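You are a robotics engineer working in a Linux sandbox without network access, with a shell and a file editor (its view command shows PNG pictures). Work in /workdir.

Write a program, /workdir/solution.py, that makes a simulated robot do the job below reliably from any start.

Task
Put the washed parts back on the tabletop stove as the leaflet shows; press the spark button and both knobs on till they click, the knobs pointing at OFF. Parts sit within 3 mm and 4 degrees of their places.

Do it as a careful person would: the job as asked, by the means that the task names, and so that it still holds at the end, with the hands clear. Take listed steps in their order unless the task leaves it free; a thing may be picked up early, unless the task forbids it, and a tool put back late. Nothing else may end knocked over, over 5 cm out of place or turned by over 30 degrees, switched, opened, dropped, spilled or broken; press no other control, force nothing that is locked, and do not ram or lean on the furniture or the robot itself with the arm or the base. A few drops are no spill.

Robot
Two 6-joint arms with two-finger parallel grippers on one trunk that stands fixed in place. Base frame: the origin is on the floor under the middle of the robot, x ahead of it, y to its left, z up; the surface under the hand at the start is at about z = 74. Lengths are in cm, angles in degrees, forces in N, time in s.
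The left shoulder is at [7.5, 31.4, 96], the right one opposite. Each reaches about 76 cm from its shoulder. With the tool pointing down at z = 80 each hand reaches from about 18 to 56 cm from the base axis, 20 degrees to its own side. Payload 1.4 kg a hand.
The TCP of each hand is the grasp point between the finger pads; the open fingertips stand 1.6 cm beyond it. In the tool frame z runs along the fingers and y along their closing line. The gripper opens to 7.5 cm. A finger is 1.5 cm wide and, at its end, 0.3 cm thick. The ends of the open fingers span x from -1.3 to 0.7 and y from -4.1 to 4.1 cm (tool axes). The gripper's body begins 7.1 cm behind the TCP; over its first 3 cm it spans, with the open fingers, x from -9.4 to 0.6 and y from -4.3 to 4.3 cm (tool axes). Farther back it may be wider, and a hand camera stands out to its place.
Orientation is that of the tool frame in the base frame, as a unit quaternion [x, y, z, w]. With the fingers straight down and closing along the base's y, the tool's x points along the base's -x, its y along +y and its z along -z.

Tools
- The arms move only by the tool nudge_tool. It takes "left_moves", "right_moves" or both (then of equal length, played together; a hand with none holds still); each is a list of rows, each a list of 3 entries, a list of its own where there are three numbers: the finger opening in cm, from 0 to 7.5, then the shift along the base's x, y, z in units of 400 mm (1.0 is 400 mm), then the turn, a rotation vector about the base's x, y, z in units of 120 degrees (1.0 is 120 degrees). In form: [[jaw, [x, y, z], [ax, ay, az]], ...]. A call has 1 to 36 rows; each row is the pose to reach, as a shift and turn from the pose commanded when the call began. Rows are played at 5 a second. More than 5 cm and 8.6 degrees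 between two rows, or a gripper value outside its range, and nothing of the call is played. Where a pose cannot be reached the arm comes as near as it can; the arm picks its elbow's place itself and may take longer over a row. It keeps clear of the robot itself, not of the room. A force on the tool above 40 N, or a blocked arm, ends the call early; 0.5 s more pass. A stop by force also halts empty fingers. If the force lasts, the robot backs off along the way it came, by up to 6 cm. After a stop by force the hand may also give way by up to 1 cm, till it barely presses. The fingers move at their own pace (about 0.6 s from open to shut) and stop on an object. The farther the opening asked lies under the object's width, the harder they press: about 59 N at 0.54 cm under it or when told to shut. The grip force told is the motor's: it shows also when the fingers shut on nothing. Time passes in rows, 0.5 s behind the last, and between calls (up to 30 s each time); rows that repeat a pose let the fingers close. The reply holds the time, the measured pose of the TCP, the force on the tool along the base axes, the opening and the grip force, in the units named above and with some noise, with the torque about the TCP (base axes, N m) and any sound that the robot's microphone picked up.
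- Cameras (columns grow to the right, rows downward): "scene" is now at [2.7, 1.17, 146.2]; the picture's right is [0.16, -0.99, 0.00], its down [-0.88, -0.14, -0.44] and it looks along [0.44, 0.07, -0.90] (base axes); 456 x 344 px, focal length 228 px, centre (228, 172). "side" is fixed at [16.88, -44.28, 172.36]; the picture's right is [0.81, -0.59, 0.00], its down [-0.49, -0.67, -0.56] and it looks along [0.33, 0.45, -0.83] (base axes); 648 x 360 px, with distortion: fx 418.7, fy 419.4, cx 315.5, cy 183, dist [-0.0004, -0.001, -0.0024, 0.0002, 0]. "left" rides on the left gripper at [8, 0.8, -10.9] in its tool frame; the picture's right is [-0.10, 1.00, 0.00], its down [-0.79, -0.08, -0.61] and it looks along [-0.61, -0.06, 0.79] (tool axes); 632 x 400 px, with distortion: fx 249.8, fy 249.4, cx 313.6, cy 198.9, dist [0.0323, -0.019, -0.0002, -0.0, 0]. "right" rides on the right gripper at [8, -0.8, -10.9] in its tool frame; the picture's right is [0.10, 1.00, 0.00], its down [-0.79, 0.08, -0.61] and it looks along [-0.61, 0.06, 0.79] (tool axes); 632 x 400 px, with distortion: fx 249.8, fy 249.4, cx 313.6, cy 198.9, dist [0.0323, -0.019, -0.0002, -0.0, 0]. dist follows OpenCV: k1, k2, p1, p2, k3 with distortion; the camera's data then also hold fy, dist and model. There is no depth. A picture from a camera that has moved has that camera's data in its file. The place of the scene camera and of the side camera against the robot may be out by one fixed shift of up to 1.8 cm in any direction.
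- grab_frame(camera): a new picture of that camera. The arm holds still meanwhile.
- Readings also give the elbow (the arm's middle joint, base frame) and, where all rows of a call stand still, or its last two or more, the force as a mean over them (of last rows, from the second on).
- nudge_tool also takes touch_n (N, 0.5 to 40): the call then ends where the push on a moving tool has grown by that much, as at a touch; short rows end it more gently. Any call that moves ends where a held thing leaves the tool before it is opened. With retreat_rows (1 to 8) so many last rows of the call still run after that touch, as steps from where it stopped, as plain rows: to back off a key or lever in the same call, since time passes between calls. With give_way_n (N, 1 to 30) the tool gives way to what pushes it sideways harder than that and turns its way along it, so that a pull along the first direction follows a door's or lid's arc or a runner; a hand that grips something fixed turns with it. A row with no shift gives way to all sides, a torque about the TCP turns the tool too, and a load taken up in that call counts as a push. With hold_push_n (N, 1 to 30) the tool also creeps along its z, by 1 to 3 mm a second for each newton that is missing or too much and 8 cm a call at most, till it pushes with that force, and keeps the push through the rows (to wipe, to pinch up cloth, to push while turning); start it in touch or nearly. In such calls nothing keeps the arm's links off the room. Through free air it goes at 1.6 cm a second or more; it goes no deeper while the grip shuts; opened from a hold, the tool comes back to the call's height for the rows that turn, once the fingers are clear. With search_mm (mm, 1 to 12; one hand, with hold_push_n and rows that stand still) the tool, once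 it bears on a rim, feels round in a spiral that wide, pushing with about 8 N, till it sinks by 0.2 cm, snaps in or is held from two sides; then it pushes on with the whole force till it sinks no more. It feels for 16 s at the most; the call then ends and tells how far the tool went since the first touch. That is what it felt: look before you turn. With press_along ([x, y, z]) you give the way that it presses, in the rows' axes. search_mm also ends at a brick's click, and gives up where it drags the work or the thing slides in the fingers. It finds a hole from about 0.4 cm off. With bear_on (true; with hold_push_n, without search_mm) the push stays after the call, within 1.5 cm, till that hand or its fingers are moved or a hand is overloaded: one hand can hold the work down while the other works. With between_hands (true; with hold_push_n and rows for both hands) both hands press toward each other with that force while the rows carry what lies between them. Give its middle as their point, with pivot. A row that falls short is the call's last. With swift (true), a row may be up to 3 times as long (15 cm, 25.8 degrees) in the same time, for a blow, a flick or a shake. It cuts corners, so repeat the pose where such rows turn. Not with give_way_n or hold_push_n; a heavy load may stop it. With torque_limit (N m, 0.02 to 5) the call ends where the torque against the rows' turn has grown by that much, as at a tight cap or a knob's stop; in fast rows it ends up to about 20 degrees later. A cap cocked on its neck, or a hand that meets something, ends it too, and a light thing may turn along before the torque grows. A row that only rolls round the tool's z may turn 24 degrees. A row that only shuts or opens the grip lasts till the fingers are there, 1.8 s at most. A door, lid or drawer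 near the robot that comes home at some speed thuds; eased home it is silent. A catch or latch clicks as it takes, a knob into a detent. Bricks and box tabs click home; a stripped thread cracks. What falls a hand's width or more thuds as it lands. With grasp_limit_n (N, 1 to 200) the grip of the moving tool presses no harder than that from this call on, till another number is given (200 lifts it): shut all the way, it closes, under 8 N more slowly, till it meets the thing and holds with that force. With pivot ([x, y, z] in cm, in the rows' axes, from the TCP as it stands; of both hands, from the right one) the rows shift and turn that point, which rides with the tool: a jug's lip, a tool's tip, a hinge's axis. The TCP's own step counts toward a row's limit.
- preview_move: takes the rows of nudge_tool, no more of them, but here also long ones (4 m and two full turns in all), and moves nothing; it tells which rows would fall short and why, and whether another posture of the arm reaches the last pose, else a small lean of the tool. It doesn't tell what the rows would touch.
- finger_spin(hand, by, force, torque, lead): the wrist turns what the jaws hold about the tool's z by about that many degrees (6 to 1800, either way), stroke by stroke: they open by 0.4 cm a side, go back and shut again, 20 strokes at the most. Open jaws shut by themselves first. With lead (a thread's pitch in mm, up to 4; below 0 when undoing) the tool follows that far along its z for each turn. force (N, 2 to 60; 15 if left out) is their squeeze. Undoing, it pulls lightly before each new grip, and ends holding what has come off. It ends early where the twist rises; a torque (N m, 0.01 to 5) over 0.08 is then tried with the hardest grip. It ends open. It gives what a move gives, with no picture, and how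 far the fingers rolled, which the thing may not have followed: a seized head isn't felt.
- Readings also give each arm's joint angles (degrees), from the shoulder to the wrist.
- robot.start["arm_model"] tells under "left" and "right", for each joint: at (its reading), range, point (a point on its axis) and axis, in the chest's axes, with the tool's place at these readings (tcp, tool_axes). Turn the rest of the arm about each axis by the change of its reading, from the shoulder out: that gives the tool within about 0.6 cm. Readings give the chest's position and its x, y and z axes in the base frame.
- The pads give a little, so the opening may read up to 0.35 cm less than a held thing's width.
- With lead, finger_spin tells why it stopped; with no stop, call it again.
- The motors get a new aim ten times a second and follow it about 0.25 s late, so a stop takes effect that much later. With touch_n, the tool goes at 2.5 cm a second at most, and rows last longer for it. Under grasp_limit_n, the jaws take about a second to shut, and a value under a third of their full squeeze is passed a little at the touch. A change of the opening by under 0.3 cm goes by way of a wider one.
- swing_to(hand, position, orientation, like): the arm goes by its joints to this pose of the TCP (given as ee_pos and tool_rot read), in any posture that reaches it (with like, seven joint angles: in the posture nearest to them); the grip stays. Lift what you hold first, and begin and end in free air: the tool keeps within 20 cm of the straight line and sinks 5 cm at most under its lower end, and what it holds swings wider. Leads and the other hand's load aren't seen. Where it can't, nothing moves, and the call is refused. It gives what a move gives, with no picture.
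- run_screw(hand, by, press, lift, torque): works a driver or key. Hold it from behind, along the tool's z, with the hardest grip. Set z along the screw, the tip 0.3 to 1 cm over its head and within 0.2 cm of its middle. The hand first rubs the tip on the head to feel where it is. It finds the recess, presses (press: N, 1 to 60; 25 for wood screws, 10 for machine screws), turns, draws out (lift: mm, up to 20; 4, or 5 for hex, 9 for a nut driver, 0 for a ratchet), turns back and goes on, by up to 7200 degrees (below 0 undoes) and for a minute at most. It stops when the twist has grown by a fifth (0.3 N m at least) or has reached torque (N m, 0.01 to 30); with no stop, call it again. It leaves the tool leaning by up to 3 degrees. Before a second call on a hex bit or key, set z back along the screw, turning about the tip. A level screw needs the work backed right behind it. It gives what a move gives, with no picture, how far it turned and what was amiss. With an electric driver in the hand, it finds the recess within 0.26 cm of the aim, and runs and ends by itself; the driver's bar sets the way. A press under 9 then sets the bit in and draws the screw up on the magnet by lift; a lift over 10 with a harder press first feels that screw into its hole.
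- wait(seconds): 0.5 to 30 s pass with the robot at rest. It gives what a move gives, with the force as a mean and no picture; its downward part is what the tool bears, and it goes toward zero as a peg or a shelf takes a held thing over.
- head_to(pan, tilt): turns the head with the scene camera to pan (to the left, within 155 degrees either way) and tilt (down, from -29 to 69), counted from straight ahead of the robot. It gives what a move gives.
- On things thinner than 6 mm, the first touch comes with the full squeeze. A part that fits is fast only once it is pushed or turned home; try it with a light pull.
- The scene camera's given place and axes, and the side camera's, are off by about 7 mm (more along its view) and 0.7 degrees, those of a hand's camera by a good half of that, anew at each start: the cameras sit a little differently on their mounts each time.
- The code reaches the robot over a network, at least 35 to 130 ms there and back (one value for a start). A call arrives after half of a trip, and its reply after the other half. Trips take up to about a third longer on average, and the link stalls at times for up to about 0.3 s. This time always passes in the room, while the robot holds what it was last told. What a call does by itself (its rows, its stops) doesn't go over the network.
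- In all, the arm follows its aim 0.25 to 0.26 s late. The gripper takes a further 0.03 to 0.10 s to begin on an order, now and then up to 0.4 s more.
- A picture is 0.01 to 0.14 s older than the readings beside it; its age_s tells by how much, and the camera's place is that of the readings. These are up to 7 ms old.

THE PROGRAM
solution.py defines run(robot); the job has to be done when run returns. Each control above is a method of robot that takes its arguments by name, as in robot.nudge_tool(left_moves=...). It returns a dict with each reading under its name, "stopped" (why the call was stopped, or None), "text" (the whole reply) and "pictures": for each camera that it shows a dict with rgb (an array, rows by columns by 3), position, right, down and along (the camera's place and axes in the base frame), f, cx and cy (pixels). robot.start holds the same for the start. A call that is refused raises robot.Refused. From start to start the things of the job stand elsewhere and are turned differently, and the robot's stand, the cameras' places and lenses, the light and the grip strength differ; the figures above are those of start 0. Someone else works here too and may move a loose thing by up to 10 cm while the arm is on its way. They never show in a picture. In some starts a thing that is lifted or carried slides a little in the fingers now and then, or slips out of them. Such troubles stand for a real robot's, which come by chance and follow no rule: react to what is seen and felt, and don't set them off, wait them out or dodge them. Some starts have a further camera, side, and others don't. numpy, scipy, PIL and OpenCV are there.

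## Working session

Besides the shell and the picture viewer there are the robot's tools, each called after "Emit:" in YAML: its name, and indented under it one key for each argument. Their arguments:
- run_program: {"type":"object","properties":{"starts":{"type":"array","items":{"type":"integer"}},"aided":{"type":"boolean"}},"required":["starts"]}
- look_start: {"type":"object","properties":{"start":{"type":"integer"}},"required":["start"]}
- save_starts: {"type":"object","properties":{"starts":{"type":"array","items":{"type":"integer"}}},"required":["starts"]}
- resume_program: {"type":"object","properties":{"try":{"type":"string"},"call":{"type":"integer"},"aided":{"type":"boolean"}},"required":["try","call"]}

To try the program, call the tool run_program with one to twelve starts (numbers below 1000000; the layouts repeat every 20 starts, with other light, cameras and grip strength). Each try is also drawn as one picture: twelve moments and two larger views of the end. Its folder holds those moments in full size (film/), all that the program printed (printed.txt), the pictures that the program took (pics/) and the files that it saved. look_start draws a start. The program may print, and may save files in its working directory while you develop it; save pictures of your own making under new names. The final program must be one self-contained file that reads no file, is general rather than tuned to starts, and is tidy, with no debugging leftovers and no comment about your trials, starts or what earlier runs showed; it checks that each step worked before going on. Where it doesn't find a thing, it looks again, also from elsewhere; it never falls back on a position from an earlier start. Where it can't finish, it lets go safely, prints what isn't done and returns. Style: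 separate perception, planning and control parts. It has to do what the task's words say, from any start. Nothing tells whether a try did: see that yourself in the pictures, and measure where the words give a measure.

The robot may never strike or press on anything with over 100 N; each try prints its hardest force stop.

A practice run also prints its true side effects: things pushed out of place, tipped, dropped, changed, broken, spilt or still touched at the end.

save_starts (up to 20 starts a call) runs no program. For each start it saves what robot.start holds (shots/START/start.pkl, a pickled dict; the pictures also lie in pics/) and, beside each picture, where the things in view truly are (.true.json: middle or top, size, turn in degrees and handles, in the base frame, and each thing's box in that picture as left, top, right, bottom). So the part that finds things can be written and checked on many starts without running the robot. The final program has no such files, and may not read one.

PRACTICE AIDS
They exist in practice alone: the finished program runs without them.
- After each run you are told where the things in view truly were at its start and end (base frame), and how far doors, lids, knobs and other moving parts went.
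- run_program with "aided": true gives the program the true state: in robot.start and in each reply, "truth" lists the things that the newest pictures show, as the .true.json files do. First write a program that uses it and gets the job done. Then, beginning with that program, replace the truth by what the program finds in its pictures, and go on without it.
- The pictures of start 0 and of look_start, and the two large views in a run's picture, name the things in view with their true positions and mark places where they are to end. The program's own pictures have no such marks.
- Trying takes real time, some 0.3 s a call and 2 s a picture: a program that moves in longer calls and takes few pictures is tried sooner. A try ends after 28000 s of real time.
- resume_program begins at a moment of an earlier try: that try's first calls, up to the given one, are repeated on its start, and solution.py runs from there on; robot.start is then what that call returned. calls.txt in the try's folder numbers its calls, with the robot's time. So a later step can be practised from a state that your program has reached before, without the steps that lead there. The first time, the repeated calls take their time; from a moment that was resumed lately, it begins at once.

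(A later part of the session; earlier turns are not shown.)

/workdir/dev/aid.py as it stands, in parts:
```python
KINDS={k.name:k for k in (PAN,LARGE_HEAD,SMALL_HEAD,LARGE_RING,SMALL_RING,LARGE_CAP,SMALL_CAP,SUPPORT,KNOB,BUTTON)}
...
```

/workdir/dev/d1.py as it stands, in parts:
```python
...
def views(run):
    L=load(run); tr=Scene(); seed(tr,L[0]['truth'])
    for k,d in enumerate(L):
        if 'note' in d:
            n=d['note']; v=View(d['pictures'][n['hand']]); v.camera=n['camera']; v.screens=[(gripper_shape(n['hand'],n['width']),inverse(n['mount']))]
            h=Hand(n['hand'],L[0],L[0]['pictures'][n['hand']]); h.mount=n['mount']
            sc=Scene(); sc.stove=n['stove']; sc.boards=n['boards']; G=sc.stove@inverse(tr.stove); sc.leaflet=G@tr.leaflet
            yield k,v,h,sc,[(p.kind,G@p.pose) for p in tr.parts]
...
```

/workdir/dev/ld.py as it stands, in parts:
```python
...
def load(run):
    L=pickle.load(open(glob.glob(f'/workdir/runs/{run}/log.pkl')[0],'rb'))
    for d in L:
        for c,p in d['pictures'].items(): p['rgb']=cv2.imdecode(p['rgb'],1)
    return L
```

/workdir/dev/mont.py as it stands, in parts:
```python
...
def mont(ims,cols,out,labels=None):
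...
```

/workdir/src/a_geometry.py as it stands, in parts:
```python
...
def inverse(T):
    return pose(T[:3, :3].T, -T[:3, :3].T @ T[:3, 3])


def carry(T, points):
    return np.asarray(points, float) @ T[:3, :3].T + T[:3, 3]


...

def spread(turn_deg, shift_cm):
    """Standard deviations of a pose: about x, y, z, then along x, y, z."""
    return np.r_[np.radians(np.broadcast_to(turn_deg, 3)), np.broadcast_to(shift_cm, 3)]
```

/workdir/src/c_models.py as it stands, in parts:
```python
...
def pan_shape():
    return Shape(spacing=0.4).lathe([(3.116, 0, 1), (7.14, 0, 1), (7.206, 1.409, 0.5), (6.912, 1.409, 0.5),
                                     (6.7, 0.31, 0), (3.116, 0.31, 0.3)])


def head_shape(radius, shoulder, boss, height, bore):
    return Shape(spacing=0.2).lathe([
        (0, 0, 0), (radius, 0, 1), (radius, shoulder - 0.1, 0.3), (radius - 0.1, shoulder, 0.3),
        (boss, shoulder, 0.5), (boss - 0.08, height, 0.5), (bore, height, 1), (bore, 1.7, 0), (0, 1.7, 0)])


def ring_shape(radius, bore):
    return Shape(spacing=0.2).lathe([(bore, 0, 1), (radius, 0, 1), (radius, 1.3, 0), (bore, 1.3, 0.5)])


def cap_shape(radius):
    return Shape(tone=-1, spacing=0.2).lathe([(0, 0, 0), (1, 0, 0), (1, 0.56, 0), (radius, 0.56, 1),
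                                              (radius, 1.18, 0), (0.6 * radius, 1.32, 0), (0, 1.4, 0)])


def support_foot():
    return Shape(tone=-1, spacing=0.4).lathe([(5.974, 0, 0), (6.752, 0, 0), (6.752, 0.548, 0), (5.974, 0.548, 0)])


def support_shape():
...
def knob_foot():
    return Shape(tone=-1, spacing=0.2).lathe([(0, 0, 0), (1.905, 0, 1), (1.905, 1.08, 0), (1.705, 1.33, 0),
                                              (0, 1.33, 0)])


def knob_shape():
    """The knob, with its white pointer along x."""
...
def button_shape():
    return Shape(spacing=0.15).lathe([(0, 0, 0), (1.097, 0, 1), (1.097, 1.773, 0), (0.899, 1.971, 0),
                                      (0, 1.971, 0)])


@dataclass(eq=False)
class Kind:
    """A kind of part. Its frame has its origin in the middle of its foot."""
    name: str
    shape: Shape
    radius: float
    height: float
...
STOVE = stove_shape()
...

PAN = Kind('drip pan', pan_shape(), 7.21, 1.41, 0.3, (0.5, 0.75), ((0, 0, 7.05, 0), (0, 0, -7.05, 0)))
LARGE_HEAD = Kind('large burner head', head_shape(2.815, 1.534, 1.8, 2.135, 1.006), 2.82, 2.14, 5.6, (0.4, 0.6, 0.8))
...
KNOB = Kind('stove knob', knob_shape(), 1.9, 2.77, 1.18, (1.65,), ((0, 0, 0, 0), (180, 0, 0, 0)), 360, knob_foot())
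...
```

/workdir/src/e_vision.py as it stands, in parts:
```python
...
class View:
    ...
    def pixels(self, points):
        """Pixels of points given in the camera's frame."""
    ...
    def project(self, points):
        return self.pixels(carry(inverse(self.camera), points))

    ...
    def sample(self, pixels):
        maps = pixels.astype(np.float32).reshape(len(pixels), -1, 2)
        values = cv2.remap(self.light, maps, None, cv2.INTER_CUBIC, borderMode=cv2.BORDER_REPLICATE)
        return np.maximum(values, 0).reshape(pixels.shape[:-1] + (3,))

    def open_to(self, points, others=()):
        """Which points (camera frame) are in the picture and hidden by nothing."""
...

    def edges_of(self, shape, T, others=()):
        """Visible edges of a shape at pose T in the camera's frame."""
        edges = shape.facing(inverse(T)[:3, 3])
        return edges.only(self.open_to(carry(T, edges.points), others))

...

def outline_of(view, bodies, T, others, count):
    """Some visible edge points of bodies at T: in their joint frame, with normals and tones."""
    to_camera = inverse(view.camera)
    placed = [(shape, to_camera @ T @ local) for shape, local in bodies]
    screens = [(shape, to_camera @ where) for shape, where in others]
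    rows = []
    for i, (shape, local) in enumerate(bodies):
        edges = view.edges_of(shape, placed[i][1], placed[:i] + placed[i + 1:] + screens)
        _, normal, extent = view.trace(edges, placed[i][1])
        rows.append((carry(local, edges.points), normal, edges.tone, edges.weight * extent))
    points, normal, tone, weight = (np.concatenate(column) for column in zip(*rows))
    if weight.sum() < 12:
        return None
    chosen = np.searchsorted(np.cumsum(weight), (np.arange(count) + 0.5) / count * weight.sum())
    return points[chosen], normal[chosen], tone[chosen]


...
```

```bash
cd /workdir && for f in aid rec x1 x2 d1 ld ba mont plan0; do echo "#### $f"; cat dev/$f.py; done
```

```text
#### aid
KINDS={k.name:k for k in (PAN,LARGE_HEAD,SMALL_HEAD,LARGE_RING,SMALL_RING,LARGE_CAP,SMALL_CAP,SUPPORT,KNOB,BUTTON)}
def true_pose(t,boards=()):
    k=KINDS[t['name']]; c=np.array(t['centre'],float); R=turn(2,t['yaw']+90+(45 if k is SUPPORT else 0))
    if t['tilt'] and boards:
        B=min(boards,key=lambda B:np.linalg.norm(B[:3,3]-c)); l=carry(inverse(B),c)[:2]; i=np.argmax(np.abs(l)-BOARD_HALF)
        out=B[:3,i]*np.sign(l[i]); R=from_rotvec(np.radians(t['tilt'])*np.cross(UP,out))@R
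        return pose(R,c-R[:,2]*k.height/2)
    return pose(R,(c[0],c[1],t['foot_top_z'][0]))
def seed(sc,T,parts=True):
    st=[t for t in T if 'tabletop' in t['name']][0]
    sc.stove=upright(*st['centre'][:2],STOVE_TOP,st['yaw']+90)@upright(-.65,0,0)
    sc.boards=[upright(*t['centre'][:2],BOARD_TOP,t['yaw']+90) for t in T if 'board' in t['name']]
    sc.leaflet=upright(sc.stove[0,3]+27,sc.stove[1,3],TABLE)@pose(turn(1,-59.5))@upright(15,0,0)
    if parts: sc.parts=[Part(KINDS[t['name']],true_pose(t,sc.boards),KINDS[t['name']].doubt(1+t['tilt']/3,(.2,.2,.1))) for t in T if t['name'] in KINDS]
#### rec
import pickle,time,traceback
class Rec:
    def __init__(s,r):
        s.r=r; s.start=r.start; s.Refused=r.Refused; s.log=[]; s.truth={}; s.add('start',{},r.start)
    def add(s,name,kw,rep):
        d=dict(rep); d['tag']=name; d['kw']=kw
        d['pictures']={c:{k:(cv2.imencode('.png',v)[1] if k=='rgb' else v) for k,v in p.items()} for c,p in (rep.get('pictures') or {}).items()}
        s.log.append(d); s.last=rep
        if name=='grab_frame': s.seen=rep.get('truth')
        if name=='nudge_tool':
            h='left' if 'left_moves' in kw else 'right'; g={k:v for k,v in kw.items() if 'moves' not in k}
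            extra=[l for l in rep['text'].split('\n') if not l.startswith(('t:','left','right','chest','head pan','truth'))]
            if g or rep['stopped'] or extra: print('   call',len(s.log)-1,h,g,'F',rep[h+'_wrist_force'],'w',rep[h+'_grip_width'],'stopped:',rep['stopped'],[e[:200] for e in extra])
    def __getattr__(s,name):
        def f(**kw):
            t=time.time(); rep=getattr(s.r,name)(**kw); s.add(name,kw,rep); s.log[-1]['wall']=(t,time.time(),time.process_time()); return rep
        return f
    def save(s): pickle.dump(s.log,open('log.pkl','wb'))
def fmt(d): return '[%5.1f %5.1f %5.1f | %5.2f %5.2f %5.2f]'%(*np.degrees(d[:3]),*d[3:])
def spy(cls,name,show):
    f=getattr(cls,name)
    def g(*a,**k):
        st=show(*a,**k); next(st); r=f(*a,**k)
        try: st.send(r)
        except StopIteration: pass
        return r
    setattr(cls,name,g)
_search=search_pose; LAST={}
def search_pose(*a,**k):
    LAST['fit']=_search(*a,**k); return LAST['fit']
def _loc(hand,view,scene,*a,**k):
    t=hand.tool; r=yield; f=LAST['fit']
    REC.log[-1]['note']=dict(hand=hand.name,camera=view.camera,mount=hand.mount,width=hand.width,stove=scene.stove,boards=scene.boards,fits=[],things=[(p.kind.name,p.pose,bool(p.place)) for p in scene.parts])
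    print('   pic %d %s locate sup %.2f seen %d'%(len(REC.log)-1,hand.name,f.support,f.seen),fmt(displacement(hand.tool,t)),'' if r else 'DISAGREE')
def _trk(scene,part,view,*a,**k):
    t=part.pose; c=part.covariance; r=yield; f=LAST['fit']
    REC.log[-1].get('note',{}).get('fits',[]).append((part.kind.name,t,c,a,f.pose,f.support))
    print('     track %s sup %.2f seen %d'%(part.kind.name,f.support,f.seen),fmt(displacement(f.pose,t)),'sd',fmt(np.sqrt(np.diag(f.covariance))),'' if r else 'NOT THERE')
def _cal(hand,picture):
    t=hand.mount; r=yield
    print('   calib',hand.name,'sup %.2f'%LAST['fit'].support,fmt(displacement(hand.mount,t)))
spy(Hand,'locate',_loc); spy(Scene,'track',_trk); spy(Hand,'calibrate',_cal)
#### x1
def tr(part):
    c=[t for t in (REC.seen or []) if t['name']==part.kind.name]
    if c:
        t=min(c,key=lambda t:np.linalg.norm(np.array(t['centre'])-part.pose[:3,3])); print('     TRUTH',t['centre'],t['yaw'],t['tilt'],t['foot_top_z'],'est',part.pose[:3,3].round(2),'lean %.1f'%lean_of(part.pose))
def pick(d,sc,m):
    h,part,kind=m.hand,m.part,m.part.kind
    d.take_turn(h); h.jaw=kind.opening; d.travel(h,raised(m.pick,HOVER))
    if not sc.track(part,d.look(h),1,(.5,.5,.2)): raise Mishap('not there')
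    tr(part)
    m=adjust_move(sc,m)
    d.travel(h,raised(m.pick,kind.height-kind.tips[0]+.8))
    sc.track(part,d.look(h),.3,.1)
    d.glide(h,m.pick,.5,touch_n=10)
    sc.track(part,d.look(h),.3,.07); tr(part)
    print('  at pick',fmt(displacement(h.tool,m.pick)))
    if stride(h.tool,m.pick)>.2: d.settle(h,m.pick)
    part.pose=part.pose@m.turn; before=inverse(h.tool)@part.pose
    d.set_jaws(h,0.0); print('  width',h.width,REC.last[h.name+'_grip_force'],h.force)
    h.part,h.hold=part,before
    d.glide(h,raised(h.tool,2.5),1.0)
    h.measure_hold(d.look(h),sc,3,.3); tr(part)
    print('  hold vs plan',fmt(displacement(h.tool@h.hold,h.tool@inverse(m.grip))),'width',h.width)
    return m
def put(d,sc,m):
    h,part,kind=m.hand,m.part,m.part.kind
    goal=drop_frame(sc,h,m.goal); depth=m.place.depth if m.place else 0.3
    print('  lift %.2f'%(goal[2,3]-m.goal[2,3]))
    d.travel(h,raised(goal,HOVER if m.place else 2)@inverse(h.hold))
    h.measure_hold(d.look(h),sc,1,.15)
    d.glide(h,raised(goal,depth+.6)@inverse(h.hold),1.0)
    h.measure_hold(d.look(h),sc,.5,.04); tr(part)
    e=displacement(part.pose,raised(goal,depth+.6)); print('  over goal',fmt(e))
    d.settle(h,raised(goal,depth+.4)@inverse(h.hold))
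    e=displacement(h.tool@h.hold,raised(goal,depth+.4)); print('  over goal',fmt(e))
    d.glide(h,raised(goal,-.1)@inverse(h.hold),.3,touch_n=8)
    print('  down (reading)',fmt(displacement(h.tool@h.hold,goal)),h.force)
    if m.place and m.place.clicks:
        h.measure_hold(d.look(h),sc,.5,.1); tr(part)
        for f in (8,15,22,30):
            r=d.play(h,[h.aim]*6,hold_push_n=f,press_along=[0,0,-1]); print('  press',f,fmt(displacement(h.tool@h.hold,goal)),h.force)
            if 'click' in r['text']: break
    h.measure_hold(d.look(h),sc,.5,.1); tr(part)
    part.pose=goal; part.covariance=kind.doubt(2,(.15,.15,.2)); h.part=None
    d.set_jaws(h,kind.opening); d.glide(h,raised(h.tool,HOVER),1.5)
    sc.track(part,d.look(h),.1,.01); tr(part); print('  placed',fmt(displacement(part.pose,goal)))
    part.place=m.place
def run(robot):
    global REC
    REC=robot=Rec(robot)
    try:
        sc=Scene(); seed(sc,robot.start['truth']); d=Driver(robot,sc)
        for h in d.hands: h.calibrate(robot.start['pictures'][h.name]); d.park(h)
        for h in d.hands:
            d.take_turn(h); sg=1 if h.name=='left' else -1; seen=[]
            for tgt,dist in (((-2,4*sg,0),30),((-6,0,0),20),((-4,9*sg,0),20)):
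                d.travel(h,viewpoint(sc,h,carry(sc.stove,tgt),dist,seen)[1]); p=d.picture(h.name); h.calibrate(p)
                v=h.view(p); h.locate(v,sc); seen.append(v.camera)
        for place in PLACES:
            part=min([p for p in sc.parts if p.kind is place.kind and not p.place],key=lambda p:gap_between(p.pose,sc.goal(place)))
            for k in range(5):
                m=plan_move(sc,d.hands,part,place); print(place.name,m.hand.name,'cost %.1f'%m.cost,'lean %.0f'%(180-lean_of(m.pick)),'direct' if m.place else m.goal[:3,3])
                try:
                    m=pick(d,sc,m); put(d,sc,m)
                    if m.place: break
                except Mishap as e:
                    print('MISHAP',e); h=m.hand; h.part=None; d.set_jaws(h,7.5); d.glide(h,raised(h.tool,4)); d.park(h); d.picture('scene')
                    c=[t for t in REC.seen if t['name']==part.kind.name and all(np.linalg.norm(np.array(t['centre'][:2])-p.pose[:2,3])>1 for p in sc.parts if p is not part and p.kind is part.kind)]
                    print(c); part.pose=true_pose(c[0],sc.boards); part.covariance=part.kind.doubt(2,.2)
        for h in d.hands: d.park(h)
    except Exception: traceback.print_exc(file=__import__('sys').stdout)
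    finally: robot.save()
#### x2
def run(robot):
    global REC
    REC=robot=Rec(robot)
    try:
        sc=Scene(); d=Driver(robot,sc)
        for h in d.hands:
            h.calibrate(robot.start['pictures'][h.name])
            d.glide(h,pose(pointing(0),(25,48 if h.name=='left' else -48,99)),2.8)
        robot.head_to(pan=7,tilt=60); v=View(d.picture('scene'))
        sc.stove=find_stove(v); sc.boards=find_boards(v,sc.stove); sc.leaflet=find_leaflet(v,sc.stove); cov=Coverage(sc.stove)
        print(sc.stove[:3,3],len(sc.boards))
        def look(h,T):
            d.travel(h,T); p=d.picture(h.name); h.calibrate(p)
            v=h.view(p); h.locate(v,sc); cov.note(v.camera,sight_quality(h,Relief(sc.fixtures()),v.camera[None],cov.tiles)[0]); return v.camera
        for h in d.hands:
            d.take_turn(h); sg=1 if h.name=='left' else -1; seen=[]
            for tgt,dist in (((-2,4*sg,0),30),((-6,0,0),20),((-4,9*sg,0),20)):
                seen.append(look(h,viewpoint(sc,h,carry(sc.stove,tgt),dist,seen)[1]))
            for i in range(4):
                w,T=survey_pose(sc,h,cov); print('worth',w,T[:3,3]); look(h,T)
    except Exception: traceback.print_exc(file=__import__('sys').stdout)
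    finally: robot.save()
#### d1
exec(open('/workdir/dev/ba.py').read()); exec(open('/workdir/dev/aid.py').read())
import time
def views(run):
    L=load(run); tr=Scene(); seed(tr,L[0]['truth'])
    for k,d in enumerate(L):
        if 'note' in d:
            n=d['note']; v=View(d['pictures'][n['hand']]); v.camera=n['camera']; v.screens=[(gripper_shape(n['hand'],n['width']),inverse(n['mount']))]
            h=Hand(n['hand'],L[0],L[0]['pictures'][n['hand']]); h.mount=n['mount']
            sc=Scene(); sc.stove=n['stove']; sc.boards=n['boards']; G=sc.stove@inverse(tr.stove); sc.leaflet=G@tr.leaflet
            yield k,v,h,sc,[(p.kind,G@p.pose) for p in tr.parts]
if __name__=='__main__':
  out=[]
  for run in sys.argv[2:]:
    for k,v,h,sc,truth in views(run):
        cov=Coverage(sc.stove); q=sight_quality(h,Relief(sc.fixtures()),v.camera[None],cov.tiles)[0]; t=time.time(); t1=0
        for kind in KINDS.values():
            for p,s in candidates(v,kind,cov.tiles[q>.15]):
                t0=time.time(); f=fit_part(v,sc,kind,p,[(STOVE,sc.stove)]); t1+=time.time()-t0
                K,T=min(truth,key=lambda x:gap_between(x[1],f.pose))
                out.append(dict(run=run,k=k,kind=kind.name,scan=s,point=p,pose=f.pose,sup=f.support,seen=f.seen,near=K.name,T=T,gap=gap_between(T,f.pose),full=v.trace(kind.shape.facing(inverse(inverse(v.camera)@f.pose)[:3,3]),inverse(v.camera)@f.pose)[2].sum()))
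        print(run,k,(q>.15).sum(),len(out),'%.1f %.1f'%(time.time()-t-t1,t1),end='; ',flush=True)
  pickle.dump(out,open(sys.argv[1],'wb'))
#### ld
import pickle,cv2,numpy as np,glob
def load(run):
    L=pickle.load(open(glob.glob(f'/workdir/runs/{run}/log.pkl')[0],'rb'))
    for d in L:
        for c,p in d['pictures'].items(): p['rgb']=cv2.imdecode(p['rgb'],1)
    return L
#### ba
"""development only: bundle adjustment of model dimensions from edges"""
import sys,os; sys.path.insert(0,'/workdir/dev')
from ld import *; from mont import mont
import glob
for f in sorted(glob.glob('/workdir/src/*.py')):
    exec(compile(open(f).read(),f,'exec'))
np.set_printoptions(precision=3,suppress=True,linewidth=170)
def draw(view,items,scale=2,others=(),flip=True,crop=None,gamma=.7,color=(255,0,255)):
    im=cv2.resize((255*(view.rgb[...,::-1]/255)**gamma).astype('u1'),None,fx=scale,fy=scale,interpolation=cv2.INTER_CUBIC)
    C=inverse(view.camera); pl=[(s,C@T) for s,T in items]; oth=[(s,C@T) for s,T in others]
    for i,(s,T) in enumerate(pl):
        e=view.edges_of(s,T,pl[:i]+pl[i+1:]+oth)
        for u in view.pixels(carry(T,e.points)):
            cv2.circle(im,tuple(np.round(((u+.5)*scale-.5)*8).astype(int)),6 if scale>1.5 else 3,color,-1,cv2.LINE_AA,3)
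        for m in s.marks:
            u=view.pixels(carry(T,[*m[:2],0])); cv2.circle(im,tuple(np.round(((u+.5)*scale-.5)*8).astype(int)),12,(0,255,0),-1,cv2.LINE_AA,3)
    if crop is not None:
        u=view.project(crop[0]); x,y=(u*scale).astype(int); h=int(crop[1]*scale)
        im=cv2.copyMakeBorder(im,h+2000,h+2000,h+2000,h+2000,0)[y+2000:y+2000+2*h,x+2000:x+2000+2*h]
    return im[::-1,::-1].copy() if flip else im

def bundle(make,params,free,obs,iters=(3,2,2,1.5,1.5),psig=.3,verbose=True):
    """make(params,o)->Shape; obs: dicts with view, T (shape pose in base), guess, sigma"""
    params=dict(params); p0=dict(params)
    for reach in iters:
        H=np.eye(len(free))/psig**2; g=np.array([(p0[k]-params[k]) for k in free])/psig**2; grp={};tot=[];cache={}
        for o in obs:
            key=o.get('key')
            if key not in cache: cache[key]=(make(params,o),[make({**params,k:params[k]+1e-4},o) for k in free])
            s,ds=cache[key]
            v=o['view'];T=o['T'];Tc=inverse(v.camera)@T
            oth=[(a,inverse(v.camera)@b) for a,b in o.get('others',())]
            e=v.edges_of(s,Tc,oth)
            if len(e.points)<10: continue
            px,n,ext=v.trace(e,Tc); off,cl=v.match(px,n,e.tone,reach)
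            P=e.points; w=e.weight*np.minimum(ext/8,1)*cl
            dP=[]
            for d in ds:
                if len(d.edges)!=len(s.edges): dP.append(0*P);continue
                d0=d.solids; d.solids=[]; f=d.facing(inverse(Tc)[:3,3]); d.solids=d0
                full=np.full((len(d.edges),3),np.nan); full[f.index]=f.points
                x=np.nan_to_num((full[e.index]-P)/1e-4); x[np.abs(x).max(1)>30]=0; dP.append(x)
            for j,m in enumerate(s.marks):
                fm=v.find_mark(Tc,m,oth+[(s,Tc)][:0])
                if fm is None: continue
                q=np.array([[*m[:2],0]]*2); P=np.r_[P,q]; n=np.r_[n,np.eye(2)]; off=np.r_[off,fm-v.pixels(carry(Tc,q[0]))]; w=np.r_[w,3,3]
                dP=[np.r_[x,(np.array([[*d.marks[j][:2],0]]*2)-q)/1e-4] for x,d in zip(dP,ds)]
            W=carry(T,P); px=v.project(W)
            sl=np.stack([((v.project(W+.01*a)-px)*n).sum(1)/.01 for a in np.eye(3)],1)
            J=np.c_[np.cross(W-T[:3,3],sl),sl]; G=np.stack([(x@T[:3,:3].T*sl).sum(1) for x in dP],1)
            w0=w.copy(); w=w/(1+(off/max(.6,.35*reach))**2)**2/.25
            pr=np.diag(o['sigma']**-2.); gk=o.get('group',id(o))
            if gk not in grp: grp[gk]=[pr.copy(),-pr@displacement(T,o['guess']),0]
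            grp[gk][0]+=J.T@(J*w[:,None]); grp[gk][1]+=J.T@(w*off); grp[gk][2]=grp[gk][2]+J.T@(G*w[:,None])
            H+=G.T@(G*w[:,None]); g+=G.T@(w*off)
            tot.append(off[cl.size and w0>.1]); o['med']=np.median(np.abs(off[w0>.05])) if (w0>.05).any() else 9
        for A,a,B in grp.values(): Ai=np.linalg.inv(A); H-=B.T@Ai@B; g-=B.T@Ai@a
        d=np.linalg.solve(H,g)
        for k,x in zip(free,d): params[k]+=x
        for o in obs:
            b=grp.get(o.get('group',id(o)))
            if b: o['T']=displaced(o['T'],np.linalg.solve(b[0],b[1]-b[2]@d))
        if verbose: print('reach',reach,'median',np.median(np.abs(np.concatenate(tot))).round(3))
    sd=np.sqrt(np.diag(np.linalg.inv(H)))
    print(', '.join(f'{k}={params[k]:.3f}' for k in free)); print(' sd',sd)
    return params
#### mont
import sys,cv2,numpy as np,glob,os
def mont(ims,cols,out,labels=None):
    h=max(i.shape[0] for i in ims);w=max(i.shape[1] for i in ims)
    rows=(len(ims)+cols-1)//cols
    M=np.zeros((rows*h,cols*w,3),np.uint8)
    for k,i in enumerate(ims):
        i=i.copy()
        if labels: cv2.putText(i,str(labels[k]),(3,14),0,.5,(0,255,255),1)
        M[k//cols*h:k//cols*h+i.shape[0],k%cols*w:k%cols*w+i.shape[1]]=i
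    cv2.imwrite(out,M)
if __name__=='__main__':
    d=sys.argv[1];sc=float(sys.argv[2]);cols=int(sys.argv[3]);ims=[];lab=[]
    crop=eval(os.environ.get('CROP','None'))
    for n in sys.argv[4:]:
        f=glob.glob(f'{d}/pics/{int(n):03d}_*.png')[0]
        i=cv2.imread(f)
        if 'left' in f or 'right' in f: i=i[::-1,::-1]
        if crop: i=i[crop[1]:crop[3],crop[0]:crop[2]]
        ims.append(cv2.resize(i,None,fx=sc,fy=sc,interpolation=cv2.INTER_CUBIC));lab.append(n)
    mont(ims,cols,os.environ.get('OUT','v/a.png'),lab)
#### plan0
exec(open('/workdir/dev/ba.py').read()); exec(open('/workdir/dev/aid.py').read())
import time,json
for n in map(int,sys.argv[1:] or range(20)):
    s=pickle.load(open(f'shots/{n}/start.pkl','rb')); T=json.load(open(f'shots/{n}/pics/000_scene.true.json'))['things']
    sc=Scene(); seed(sc,T); hands=[Hand(h,s,s['pictures'][h]) for h in HANDS]
    for h in hands: h.error.follow(pose(pointing(0),(25,48 if h.name=='left' else -48,100)))
    print('layout',n,len(sc.parts)); t=time.time(); line=[]
    for place in PLACES:
        ps=[p for p in sc.parts if p.kind is place.kind and not p.place]
        if not ps: line.append(place.name+' MISSING'); continue
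        part=min(ps,key=lambda p:gap_between(p.pose,sc.goal(place))); txt=place.name.replace('burner ','').replace('left ','L').replace('right ','R')[:12]+':'
        for k in range(3):
            m=plan_move(sc,hands,part,place)
            if not np.isfinite(m.cost): txt+=' NONE'; part.place=place; part.pose=sc.goal(place); break
            h=m.hand; lean=lambda T:np.degrees(np.arccos(-T[2,2]))
            txt+=' %s%.0f/%.1f'%(h.name[0],lean(m.pick),m.cost)
            try:
                h.width=part.kind.opening
                route(sc,h,raised(m.pick,HOVER)); h.error.follow(h.error.reading_for(m.pick)); h.width=part.kind.width
                h.part=part; h.hold=inverse(m.grip); e=m.goal@m.grip
                route(sc,h,raised(e,HOVER))
            except Mishap: txt+=' NOROUTE'
            h.error.follow(h.error.reading_for(m.goal@m.grip)); h.part=None; part.pose=m.goal
            if m.place: part.place=place; break
            txt+='>(%.0f,%.0f,%.0f)'%tuple(m.goal[:3,3])
        line.append(txt)
    print('  '+' | '.join(line),'%.1fs'%(time.time()-t),flush=True)
```

```bash
cd /workdir && cat > dev/d2.py <<'EOF'
exec(open('/workdir/dev/ba.py').read()); exec(open('/workdir/dev/aid.py').read())
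O=pickle.load(open('dev/o1.pkl','rb'))+pickle.load(open('dev/o2.pkl','rb'))
print(len(O))
for kind in KINDS:
    o=[x for x in O if x['kind']==kind]
    t=[x for x in o if x['near']==kind and x['gap']<1.0]; f=[x for x in o if not(x['near']==kind and x['gap']<1.0)]
    q=lambda a,k,p: np.percentile([x[k] for x in a],p).round(2) if a else None
    print('%-18s'%kind,'true',len(t),'scan',q(t,'scan',[5,25,50]),'sup',q(t,'sup',[5,25,50]),'gap',q(t,'gap',[50,90,100]),'| false',len(f),'scan',q(f,'scan',[50,90,100]),'sup',q(f,'sup',[50,90,100]))
    from collections import Counter
    print('     false sup>.7:',Counter((x['near'] if x['gap']<3 else 'far') for x in f if x['sup']>.7))
EOF
python dev/d2.py
```

```text
2492
drip pan           true 29 scan [0.62 0.75 0.82] sup [0.75 0.8  0.87] gap [0.18 0.31 0.46] | false 33 scan [0.44 0.47 0.54] sup [0.45 0.53 0.59]
     false sup>.7: Counter()
large burner head  true 18 scan [0.59 0.69 0.76] sup [0.74 0.8  0.84] gap [0.16 0.25 0.27] | false 246 scan [0.52 0.69 0.84] sup [0.53 0.68 0.82]
     false sup>.7: Counter({'large flame ring': 18, 'far': 2, 'small flame ring': 1})
small burner head  true 22 scan [0.47 0.68 0.75] sup [0.81 0.84 0.85] gap [0.13 0.31 0.32] | false 251 scan [0.53 0.7  0.9 ] sup [0.55 0.7  0.79]
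     false sup>.7: Counter({'small flame ring': 16, 'far': 5, 'small burner cap': 3, 'stove knob': 1, 'large flame ring': 1})
large flame ring   true 33 scan [0.48 0.59 0.86] sup [0.87 0.93 0.95] gap [0.12 0.23 0.45] | false 222 scan [0.5  0.66 0.75] sup [0.53 0.71 0.98]
     false sup>.7: Counter({'large burner head': 13, 'far': 13, 'small flame ring': 1})
small flame ring   true 26 scan [0.55 0.9  0.92] sup [0.8  0.86 0.94] gap [0.09 0.24 0.53] | false 264 scan [0.53 0.72 0.8 ] sup [0.6  0.74 0.89]
     false sup>.7: Counter({'small burner head': 20, 'large flame ring': 14, 'small burner cap': 11, 'far': 7, 'stove knob': 1})
large burner cap   true 24 scan [0.58 0.86 0.93] sup [0.75 0.8  0.83] gap [0.09 0.38 0.53] | false 229 scan [0.6  0.92 0.97] sup [0.67 0.98 0.99]
     false sup>.7: Counter({'far': 46, 'large flame ring': 28, 'drip pan': 20, 'large burner head': 8, 'small flame ring': 3, 'small burner head': 3, 'stove knob': 1})
small burner cap   true 24 scan [0.68 0.9  0.94] sup [0.65 0.75 0.84] gap [0.11 0.26 0.32] | false 257 scan [0.56 0.75 0.97] sup [0.62 0.76 0.92]
     false sup>.7: Counter({'small flame ring': 19, 'large flame ring': 13, 'far': 8, 'small burner head': 8, 'large burner head': 5, 'stove knob': 4, 'large burner cap': 1})
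pan support        true 26 scan [0.63 0.75 0.79] sup [0.9  0.92 0.94] gap [0.18 0.3  0.51] | false 13 scan [0.46 0.52 0.52] sup [0.41 0.49 0.63]
     false sup>.7: Counter()
stove knob         true 43 scan [0.48 0.76 0.82] sup [0.7  0.76 0.83] gap [0.09 0.23 0.5 ] | false 274 scan [0.52 0.75 0.96] sup [0.55 0.66 0.83]
     false sup>.7: Counter({'far': 6, 'small burner head': 1, 'large flame ring': 1})
spark button       true 35 scan [0.49 0.85 0.94] sup [0.97 0.99 0.99] gap [0.13 0.27 0.8 ] | false 423 scan [0.54 0.68 0.96] sup [0.65 0.77 1.  ]
     false sup>.7: Counter({'far': 46, 'small flame ring': 35, 'stove knob': 22, 'large flame ring': 9, 'large burner head': 7, 'small burner head': 6, 'drip pan': 1, 'small burner cap': 1})
```

```bash
cd /workdir && cat > dev/d3.py <<'EOF'
exec(open('/workdir/dev/d1.py').read().split("if __name__")[0])
O=pickle.load(open('dev/o1.pkl','rb'))+pickle.load(open('dev/o2.pkl','rb'))
runs=sorted({x['run'] for x in O}); V={}
for r in runs:
    for k,v,h,sc,t in views(r): V[r,k]=v
ims=[]
for kind in KINDS:
    for r in runs:
        t=sorted([x for x in O if x['kind']==kind and x['near']==kind and x['gap']<1 and x['run']==r],key=lambda x:-x['seen'])
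        for x in (t[:1]+t[-1:] if t else [None,None]):
            if x is None: ims.append(np.zeros((110,110,3),'u1')); continue
            v=V[r,x['k']]; c=carry(x['pose'],[0,0,.7]); d=carry(inverse(v.camera),c)[2]; rad=KINDS[kind].radius*1.6*250/d
            u=v.project(c); M=np.array([[-55/rad,0,55+55/rad*u[0]],[0,-55/rad,55+55/rad*u[1]]])
            ims.append(cv2.warpAffine(v.rgb[...,::-1],M,(110,110),flags=cv2.INTER_CUBIC))
mont(ims,12,'v/a.png')
EOF
python dev/d3.py
```

```text
(no output)
```

View /workdir/v/a.png

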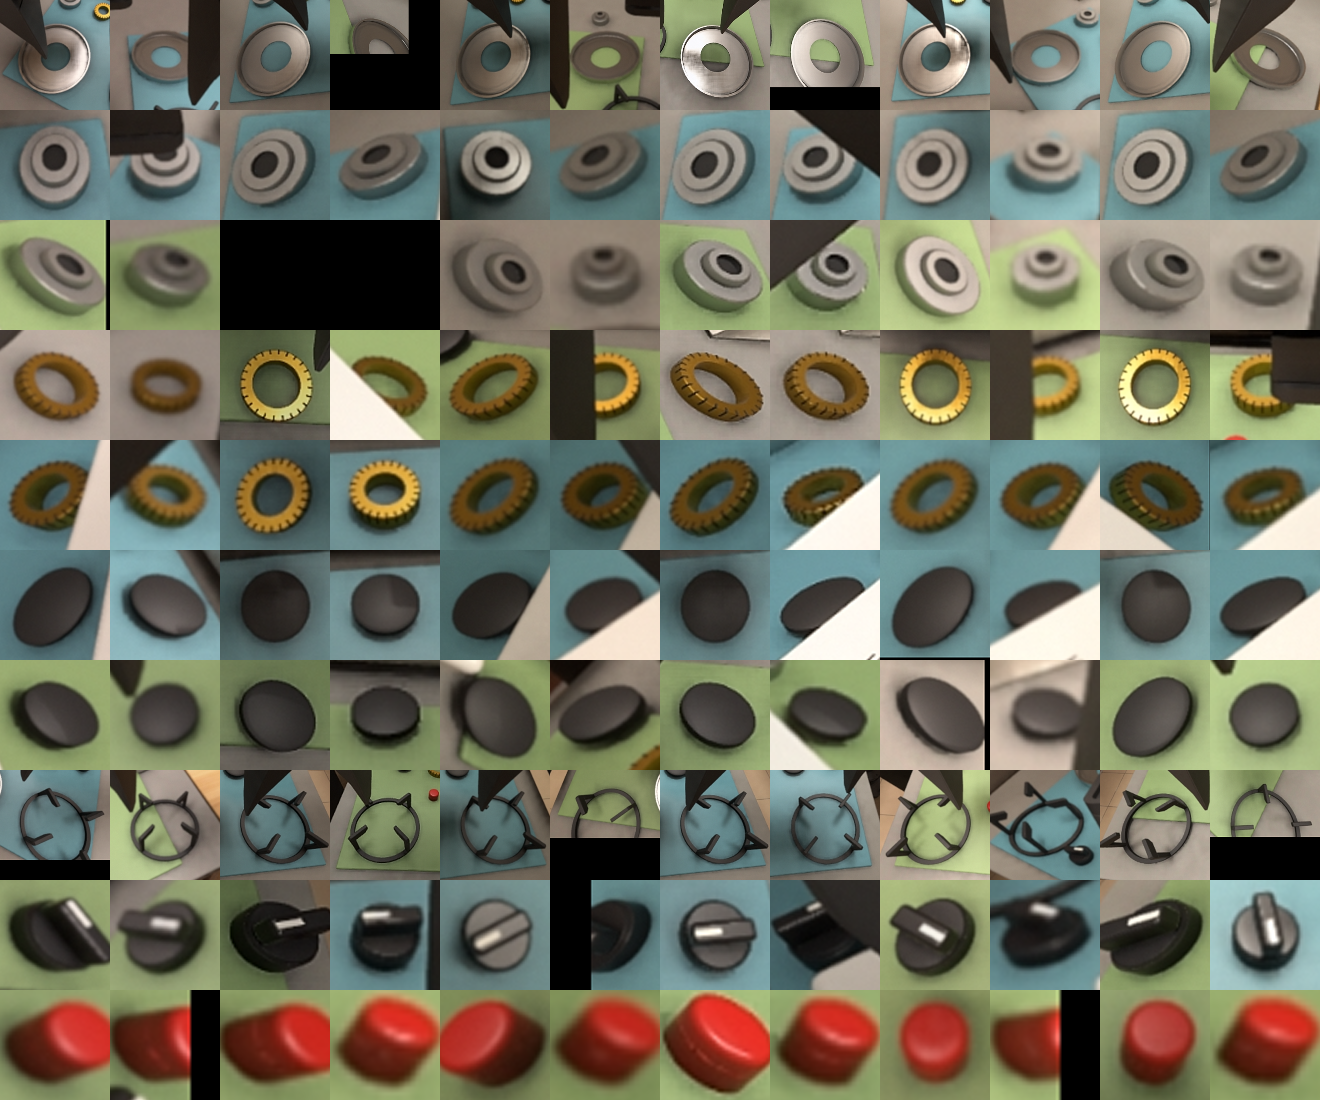

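```bash
cd /workdir && cat > dev/d4.py <<'EOF'
exec(open('/workdir/dev/d1.py').read().split("if __name__")[0])
O=pickle.load(open('dev/o1.pkl','rb'))+pickle.load(open('dev/o2.pkl','rb'))
runs=sorted({x['run'] for x in O}); V={}
for r in runs:
    for k,v,h,sc,t in views(r): V[r,k]=v,sc
def circ(r,z,n=12):
    a=np.arange(n)*2*np.pi/n; return np.c_[r*np.cos(a),r*np.sin(a),z+0*a]
P={'drip pan':(5,.31,0.3),'large burner head':(2.3,1.53,1.9),'small burner head':(1.65,1.46,2.0),'large flame ring':(2.35,1.3,0),'small flame ring':(1.75,1.3,0),'large burner cap':(1.9,1.3,1.4),'small burner cap':(1.4,1.3,1.4),'pan support':(6.36,.55,0),'stove knob':(1.35,1.33,2.77),'spark button':(.5,1.97,1.97)}
def col(v,T,pts,sc):
    c=carry(inverse(v.camera)@T,pts); ok=v.open_to(c,[(STOVE,inverse(v.camera)@sc.stove)])
    if ok.sum()<.4*len(pts): return np.full(3,np.nan)
    return np.median(255*(v.sample(v.pixels(c[ok]))/255)**(1/2.2),0)
for x in O:
    v,sc=V[x['run'],x['k']]; r,z,zc=P[x['kind']]; K=KINDS[x['kind']]
    x['top']=col(v,x['pose'],circ(r,z),sc); x['mid']=col(v,x['pose'],circ(.15,zc,4)+([.9,0,0] if K is KNOB else 0),sc); x['out']=col(v,x['pose'],circ(K.radius+1.2,0),sc)
    x['med']=np.median(v.rgb); x['true']=x['near']==x['kind'] and x['gap']<1
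pickle.dump(O,open('dev/o3.pkl','wb'))
for kind in KINDS:
  for tr in (True,False):
    o=[x for x in O if x['kind']==kind and x['true']==tr and x['sup']>.65 and x['seen']>30]
    if not o: continue
    t=np.array([x['top'] for x in o]); m=np.array([x['mid'] for x in o]); u=np.array([x['out'] for x in o]); md=np.array([x['med'] for x in o])
    q=lambda a: str(np.nanpercentile(a,[0,10,50,90,100]).round(2))
    print('%-12s'%kind[:12],int(tr),len(o),'g/r',q(t[:,1]/t[:,0]),'b/r',q(t[:,2]/t[:,0]),'top',q(t.mean(1).round()),'mid/top',q(m.mean(1)/t.mean(1)),'top/out',q(t.mean(1)/u.mean(1)))
EOF
python dev/d4.py 2>/dev/null
```

```text
drip pan     1 28 g/r [0.83 0.86 0.9  0.93 1.  ] b/r [0.69 0.73 0.8  0.86 1.  ] top [ 72.   75.  126.5 188.5 255. ] mid/top [0.34 0.42 0.95 1.73 1.77] top/out [0.64 0.67 1.1  1.62 2.39]
large burner 1 18 g/r [0.9  0.91 0.93 0.95 0.96] b/r [0.81 0.82 0.86 0.9  0.9 ] top [ 89.   91.  128.  167.6 170. ] mid/top [0.14 0.28 0.39 0.47 0.49] top/out [0.77 0.82 1.05 1.29 1.68]
large burner 0 37 g/r [0.66 0.68 0.73 0.91 0.97] b/r [0.19 0.2  0.27 0.82 0.88] top [ 40.   61.2  81.  140.2 203. ] mid/top [0.4  0.59 0.85 1.25 1.58] top/out [0.44 0.47 0.55 1.26 1.61]
small burner 1 22 g/r [0.89 0.9  0.93 0.95 0.96] b/r [0.79 0.81 0.86 0.91 0.92] top [ 93.   98.2 129.  163.8 198. ] mid/top [0.2  0.34 0.42 0.49 0.51] top/out [0.71 0.74 0.83 1.1  1.47]
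small burner 0 47 g/r [0.66 0.68 0.76 0.94 0.98] b/r [0.17 0.2  0.3  0.86 0.91] top [ 30.   52.4  73.  163.2 220. ] mid/top [0.17 0.22 0.61 1.02 1.58] top/out [0.39 0.42 0.59 1.14 1.71]
large flame  1 33 g/r [0.66 0.67 0.69 0.76 0.91] b/r [0.18 0.2  0.23 0.3  0.48] top [ 57.   63.2  81.  149.  203. ] mid/top [0.58 0.7  1.51 1.95 2.36] top/out [0.41 0.47 0.55 1.26 1.63]
large flame  0 49 g/r [0.79 0.88 0.92 0.95 0.96] b/r [0.4  0.77 0.84 0.88 0.9 ] top [ 32.   55.7 114.  163.  223. ] mid/top [0.26 0.4  0.87 1.62 3.79] top/out [0.3  0.45 0.68 1.14 1.65]
small flame  1 26 g/r [0.64 0.67 0.71 0.83 0.98] b/r [0.18 0.2  0.24 0.37 0.7 ] top [ 47.   57.5  79.  183.  216. ] mid/top [0.37 0.49 1.06 1.26 1.31] top/out [0.42 0.44 0.6  1.25 1.68]
small flame  0 83 g/r [0.67 0.74 0.91 0.94 1.14] b/r [0.2  0.27 0.82 0.88 1.09] top [ 30.   54.   91.  138.8 219. ] mid/top [0.54 0.91 1.31 1.77 4.02] top/out [0.28 0.41 0.71 0.97 1.46]
large burner 1 24 g/r [0.86 0.87 0.91 0.93 0.95] b/r [0.78 0.79 0.84 0.86 0.91] top [32.  39.9 54.  76.8 89. ] mid/top [0.93 1.02 1.08 1.29 1.32] top/out [0.35 0.39 0.42 0.46 0.49]
large burner 0 117 g/r [0.69 0.75 0.91 1.14 1.36] b/r [0.2  0.27 0.82 1.01 1.42] top [ 37.   62.  109.  154.8 244. ] mid/top [0.21 0.38 1.01 1.56 1.98] top/out [0.4  0.47 0.61 1.03 1.36]
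small burner 1 22 g/r [0.89 0.9  0.92 0.94 0.94] b/r [0.8  0.83 0.88 0.89 0.9 ] top [46.  50.1 56.5 73.8 77. ] mid/top [1.   1.01 1.08 1.15 1.2 ] top/out [0.39 0.4  0.44 0.47 0.48]
small burner 0 100 g/r [0.68 0.72 0.9  0.98 1.16] b/r [0.2  0.25 0.76 0.89 1.11] top [ 24.   48.8  92.  140.6 207. ] mid/top [0.21 0.35 0.68 1.27 1.75] top/out [0.25 0.37 0.74 1.06 1.38]
pan support  1 26 g/r [0.88 0.91 0.92 0.95 0.96] b/r [0.79 0.82 0.87 0.9  0.91] top [39.  44.5 59.5 75.  92. ] mid/top [1.05 2.01 2.24 2.49 2.96] top/out [0.33 0.4  0.48 0.52 0.59]
stove knob   1 43 g/r [0.85 0.87 0.92 0.95 0.97] b/r [0.78 0.79 0.86 0.91 0.92] top [ 16.   29.2  45.   86.4 117. ] mid/top [1.06 1.11 2.55 4.07 7.16] top/out [0.22 0.24 0.32 0.56 0.92]
stove knob   0 34 g/r [0.7  0.72 0.91 0.96 1.12] b/r [0.16 0.24 0.77 0.85 0.91] top [ 41.  60. 113. 141. 172.] mid/top [0.53 0.62 1.03 1.51 1.75] top/out [0.43 0.49 0.67 1.09 1.74]
spark button 1 35 g/r [0.2  0.21 0.27 0.41 0.46] b/r [0.15 0.15 0.22 0.38 0.42] top [ 74.   82.8 100.  130.2 159. ] mid/top [0.97 1.   1.01 1.02 1.11] top/out [0.67 0.68 0.74 0.87 0.95]
spark button 0 195 g/r [0.6  0.79 0.92 1.04 1.41] b/r [0.08 0.27 0.8  0.9  1.46] top [  9.   28.3  58.  129.7 176. ] mid/top [0.45 0.74 1.   1.12 3.05] top/out [0.1  0.25 0.54 1.02 1.3 ]
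```

```bash
cd /workdir && python - <<'EOF'
import re
s=open('src/c_models.py').read()
s=s.replace('''@dataclass(eq=False)
class Kind:
    """A kind of part. Its frame has its origin in the middle of its foot."""
    name: str
    shape: Shape
''','''GREY = [(0.76, 1.08), (0.78, 1.08)]    # ranges of green to red, and of blue to green
BRASS = [(0.55, 1.02), (0.0, 0.76)]
RED = [(0.0, 0.55), (0.0, 2.0)]


@dataclass
class Paint:
    """The colours by which a part is told from others of a like outline."""
    colour: list
    face: tuple                   # radius and height of a circle that has this colour
    shade: float = np.inf         # its greatest brightness against the ground around
    spot: tuple = (0, 0, 0)       # a telling point
    contrast: tuple = None        # the range of that point's brightness against the face


@dataclass(eq=False)
class Kind:
    """A kind of part. Its frame has its origin in the middle of its foot."""
    name: str
    shape: Shape
    paint: Paint
''')
a=s.index("PAN = Kind("); b=s.index("\n\n@dataclass(eq=False)\nclass Place")
s=s[:a]+'''PAN = Kind('drip pan', pan_shape(), Paint(GREY, (5.0, 0.31)),
           7.21, 1.41, 0.3, (0.5, 0.75), ((0, 0, 7.05, 0), (0, 0, -7.05, 0)))
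LARGE_HEAD = Kind('large burner head', head_shape(2.815, 1.534, 1.8, 2.135, 1.006),
                  Paint(GREY, (2.3, 1.53), spot=(0, 0, 1.9), contrast=(0, 0.68)), 2.82, 2.14, 5.6, (0.4, 0.6, 0.8))
SMALL_HEAD = Kind('small burner head', head_shape(2.165, 1.463, 1.14, 2.188, 0.683),
                  Paint(GREY, (1.65, 1.46), spot=(0, 0, 2.0), contrast=(0, 0.68)), 2.17, 2.19, 4.3, (0.4, 0.6, 0.8))
LARGE_RING = Kind('large flame ring', ring_shape(2.88, 1.958), Paint(BRASS, (2.35, 1.3)),
                  2.88, 1.3, 5.8, (0.25, 0.5, 0.75))
SMALL_RING = Kind('small flame ring', ring_shape(2.247, 1.317), Paint(BRASS, (1.75, 1.3)),
                  2.25, 1.3, 4.5, (0.25, 0.5, 0.75))
LARGE_CAP = Kind('large burner cap', cap_shape(2.911), Paint(GREY, (1.9, 1.3), 0.72, (0, 0, 1.4), (0.75, 1.7)),
                 2.91, 1.4, 5.8, (0.5, 0.75))
SMALL_CAP = Kind('small burner cap', cap_shape(2.25), Paint(GREY, (1.4, 1.3), 0.72, (0, 0, 1.4), (0.75, 1.7)),
                 2.25, 1.4, 4.5, (0.5, 0.75))
SUPPORT = Kind('pan support', support_shape(), Paint(GREY, (6.36, 0.55), 0.85),
               6.75, 5.35, 0.57, (3.3,), ((180, 5.2, 0, -1.2), (0, 4.6, 0, 1.2)), 90, support_foot())
KNOB = Kind('stove knob', knob_shape(), Paint(GREY, (1.35, 1.33), 1.05, (0.9, 0, 2.77), (1.45, np.inf)),
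            1.9, 2.77, 1.18, (1.65,), ((0, 0, 0, 0), (180, 0, 0, 0)), 360, knob_foot())
BUTTON = Kind('spark button', button_shape(), Paint(RED, (0.5, 1.97)), 1.1, 1.97, 2.2, (0.7,))
KINDS = (PAN, SUPPORT, LARGE_HEAD, SMALL_HEAD, LARGE_RING, SMALL_RING, LARGE_CAP, SMALL_CAP, KNOB, BUTTON)
'''+s[b:]
open('src/c_models.py','w').write(s)

s=open('src/a_geometry.py').read()
s=s.replace('''def spread(''','''def circle(radius, z, count=12):
    angles = np.arange(count) * 2 * np.pi / count
    return np.c_[radius * np.cos(angles), radius * np.sin(angles), np.full(count, z)]


def spread(''')
open('src/a_geometry.py','w').write(s)

s=open('src/e_vision.py').read()
s=s.replace('''    def edges_of(self''','''    def colour(self, points, others=()):
        """The median colour at these points (base frame); not a number if most of them are hidden."""
        to_camera = inverse(self.camera)
        points = carry(to_camera, points)
        free = self.open_to(points, [(shape, to_camera @ T) for shape, T in others])
        if free.mean() < 0.4:
            return np.full(3, np.nan)
        return np.median((self.sample(self.pixels(points[free])) / 255) ** (1 / 2.2), axis=0) + 0.004

    def edges_of(self''')
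s=s.replace("\n\n\n\n\ndef outline_of","\n\n\ndef outline_of")
open('src/e_vision.py','w').write(s)
EOF
sed -i 's/^KINDS={k.name:k for k in (.*$/BYNAME={k.name:k for k in KINDS}/; s/KINDS\[/BYNAME[/g; s/in KINDS\]$/in BYNAME]/' dev/aid.py && cat dev/aid.py | head -3
```

```text
BYNAME={k.name:k for k in KINDS}
def true_pose(t,boards=()):
    k=BYNAME[t['name']]; c=np.array(t['centre'],float); R=turn(2,t['yaw']+90+(45 if k is SUPPORT else 0))
```

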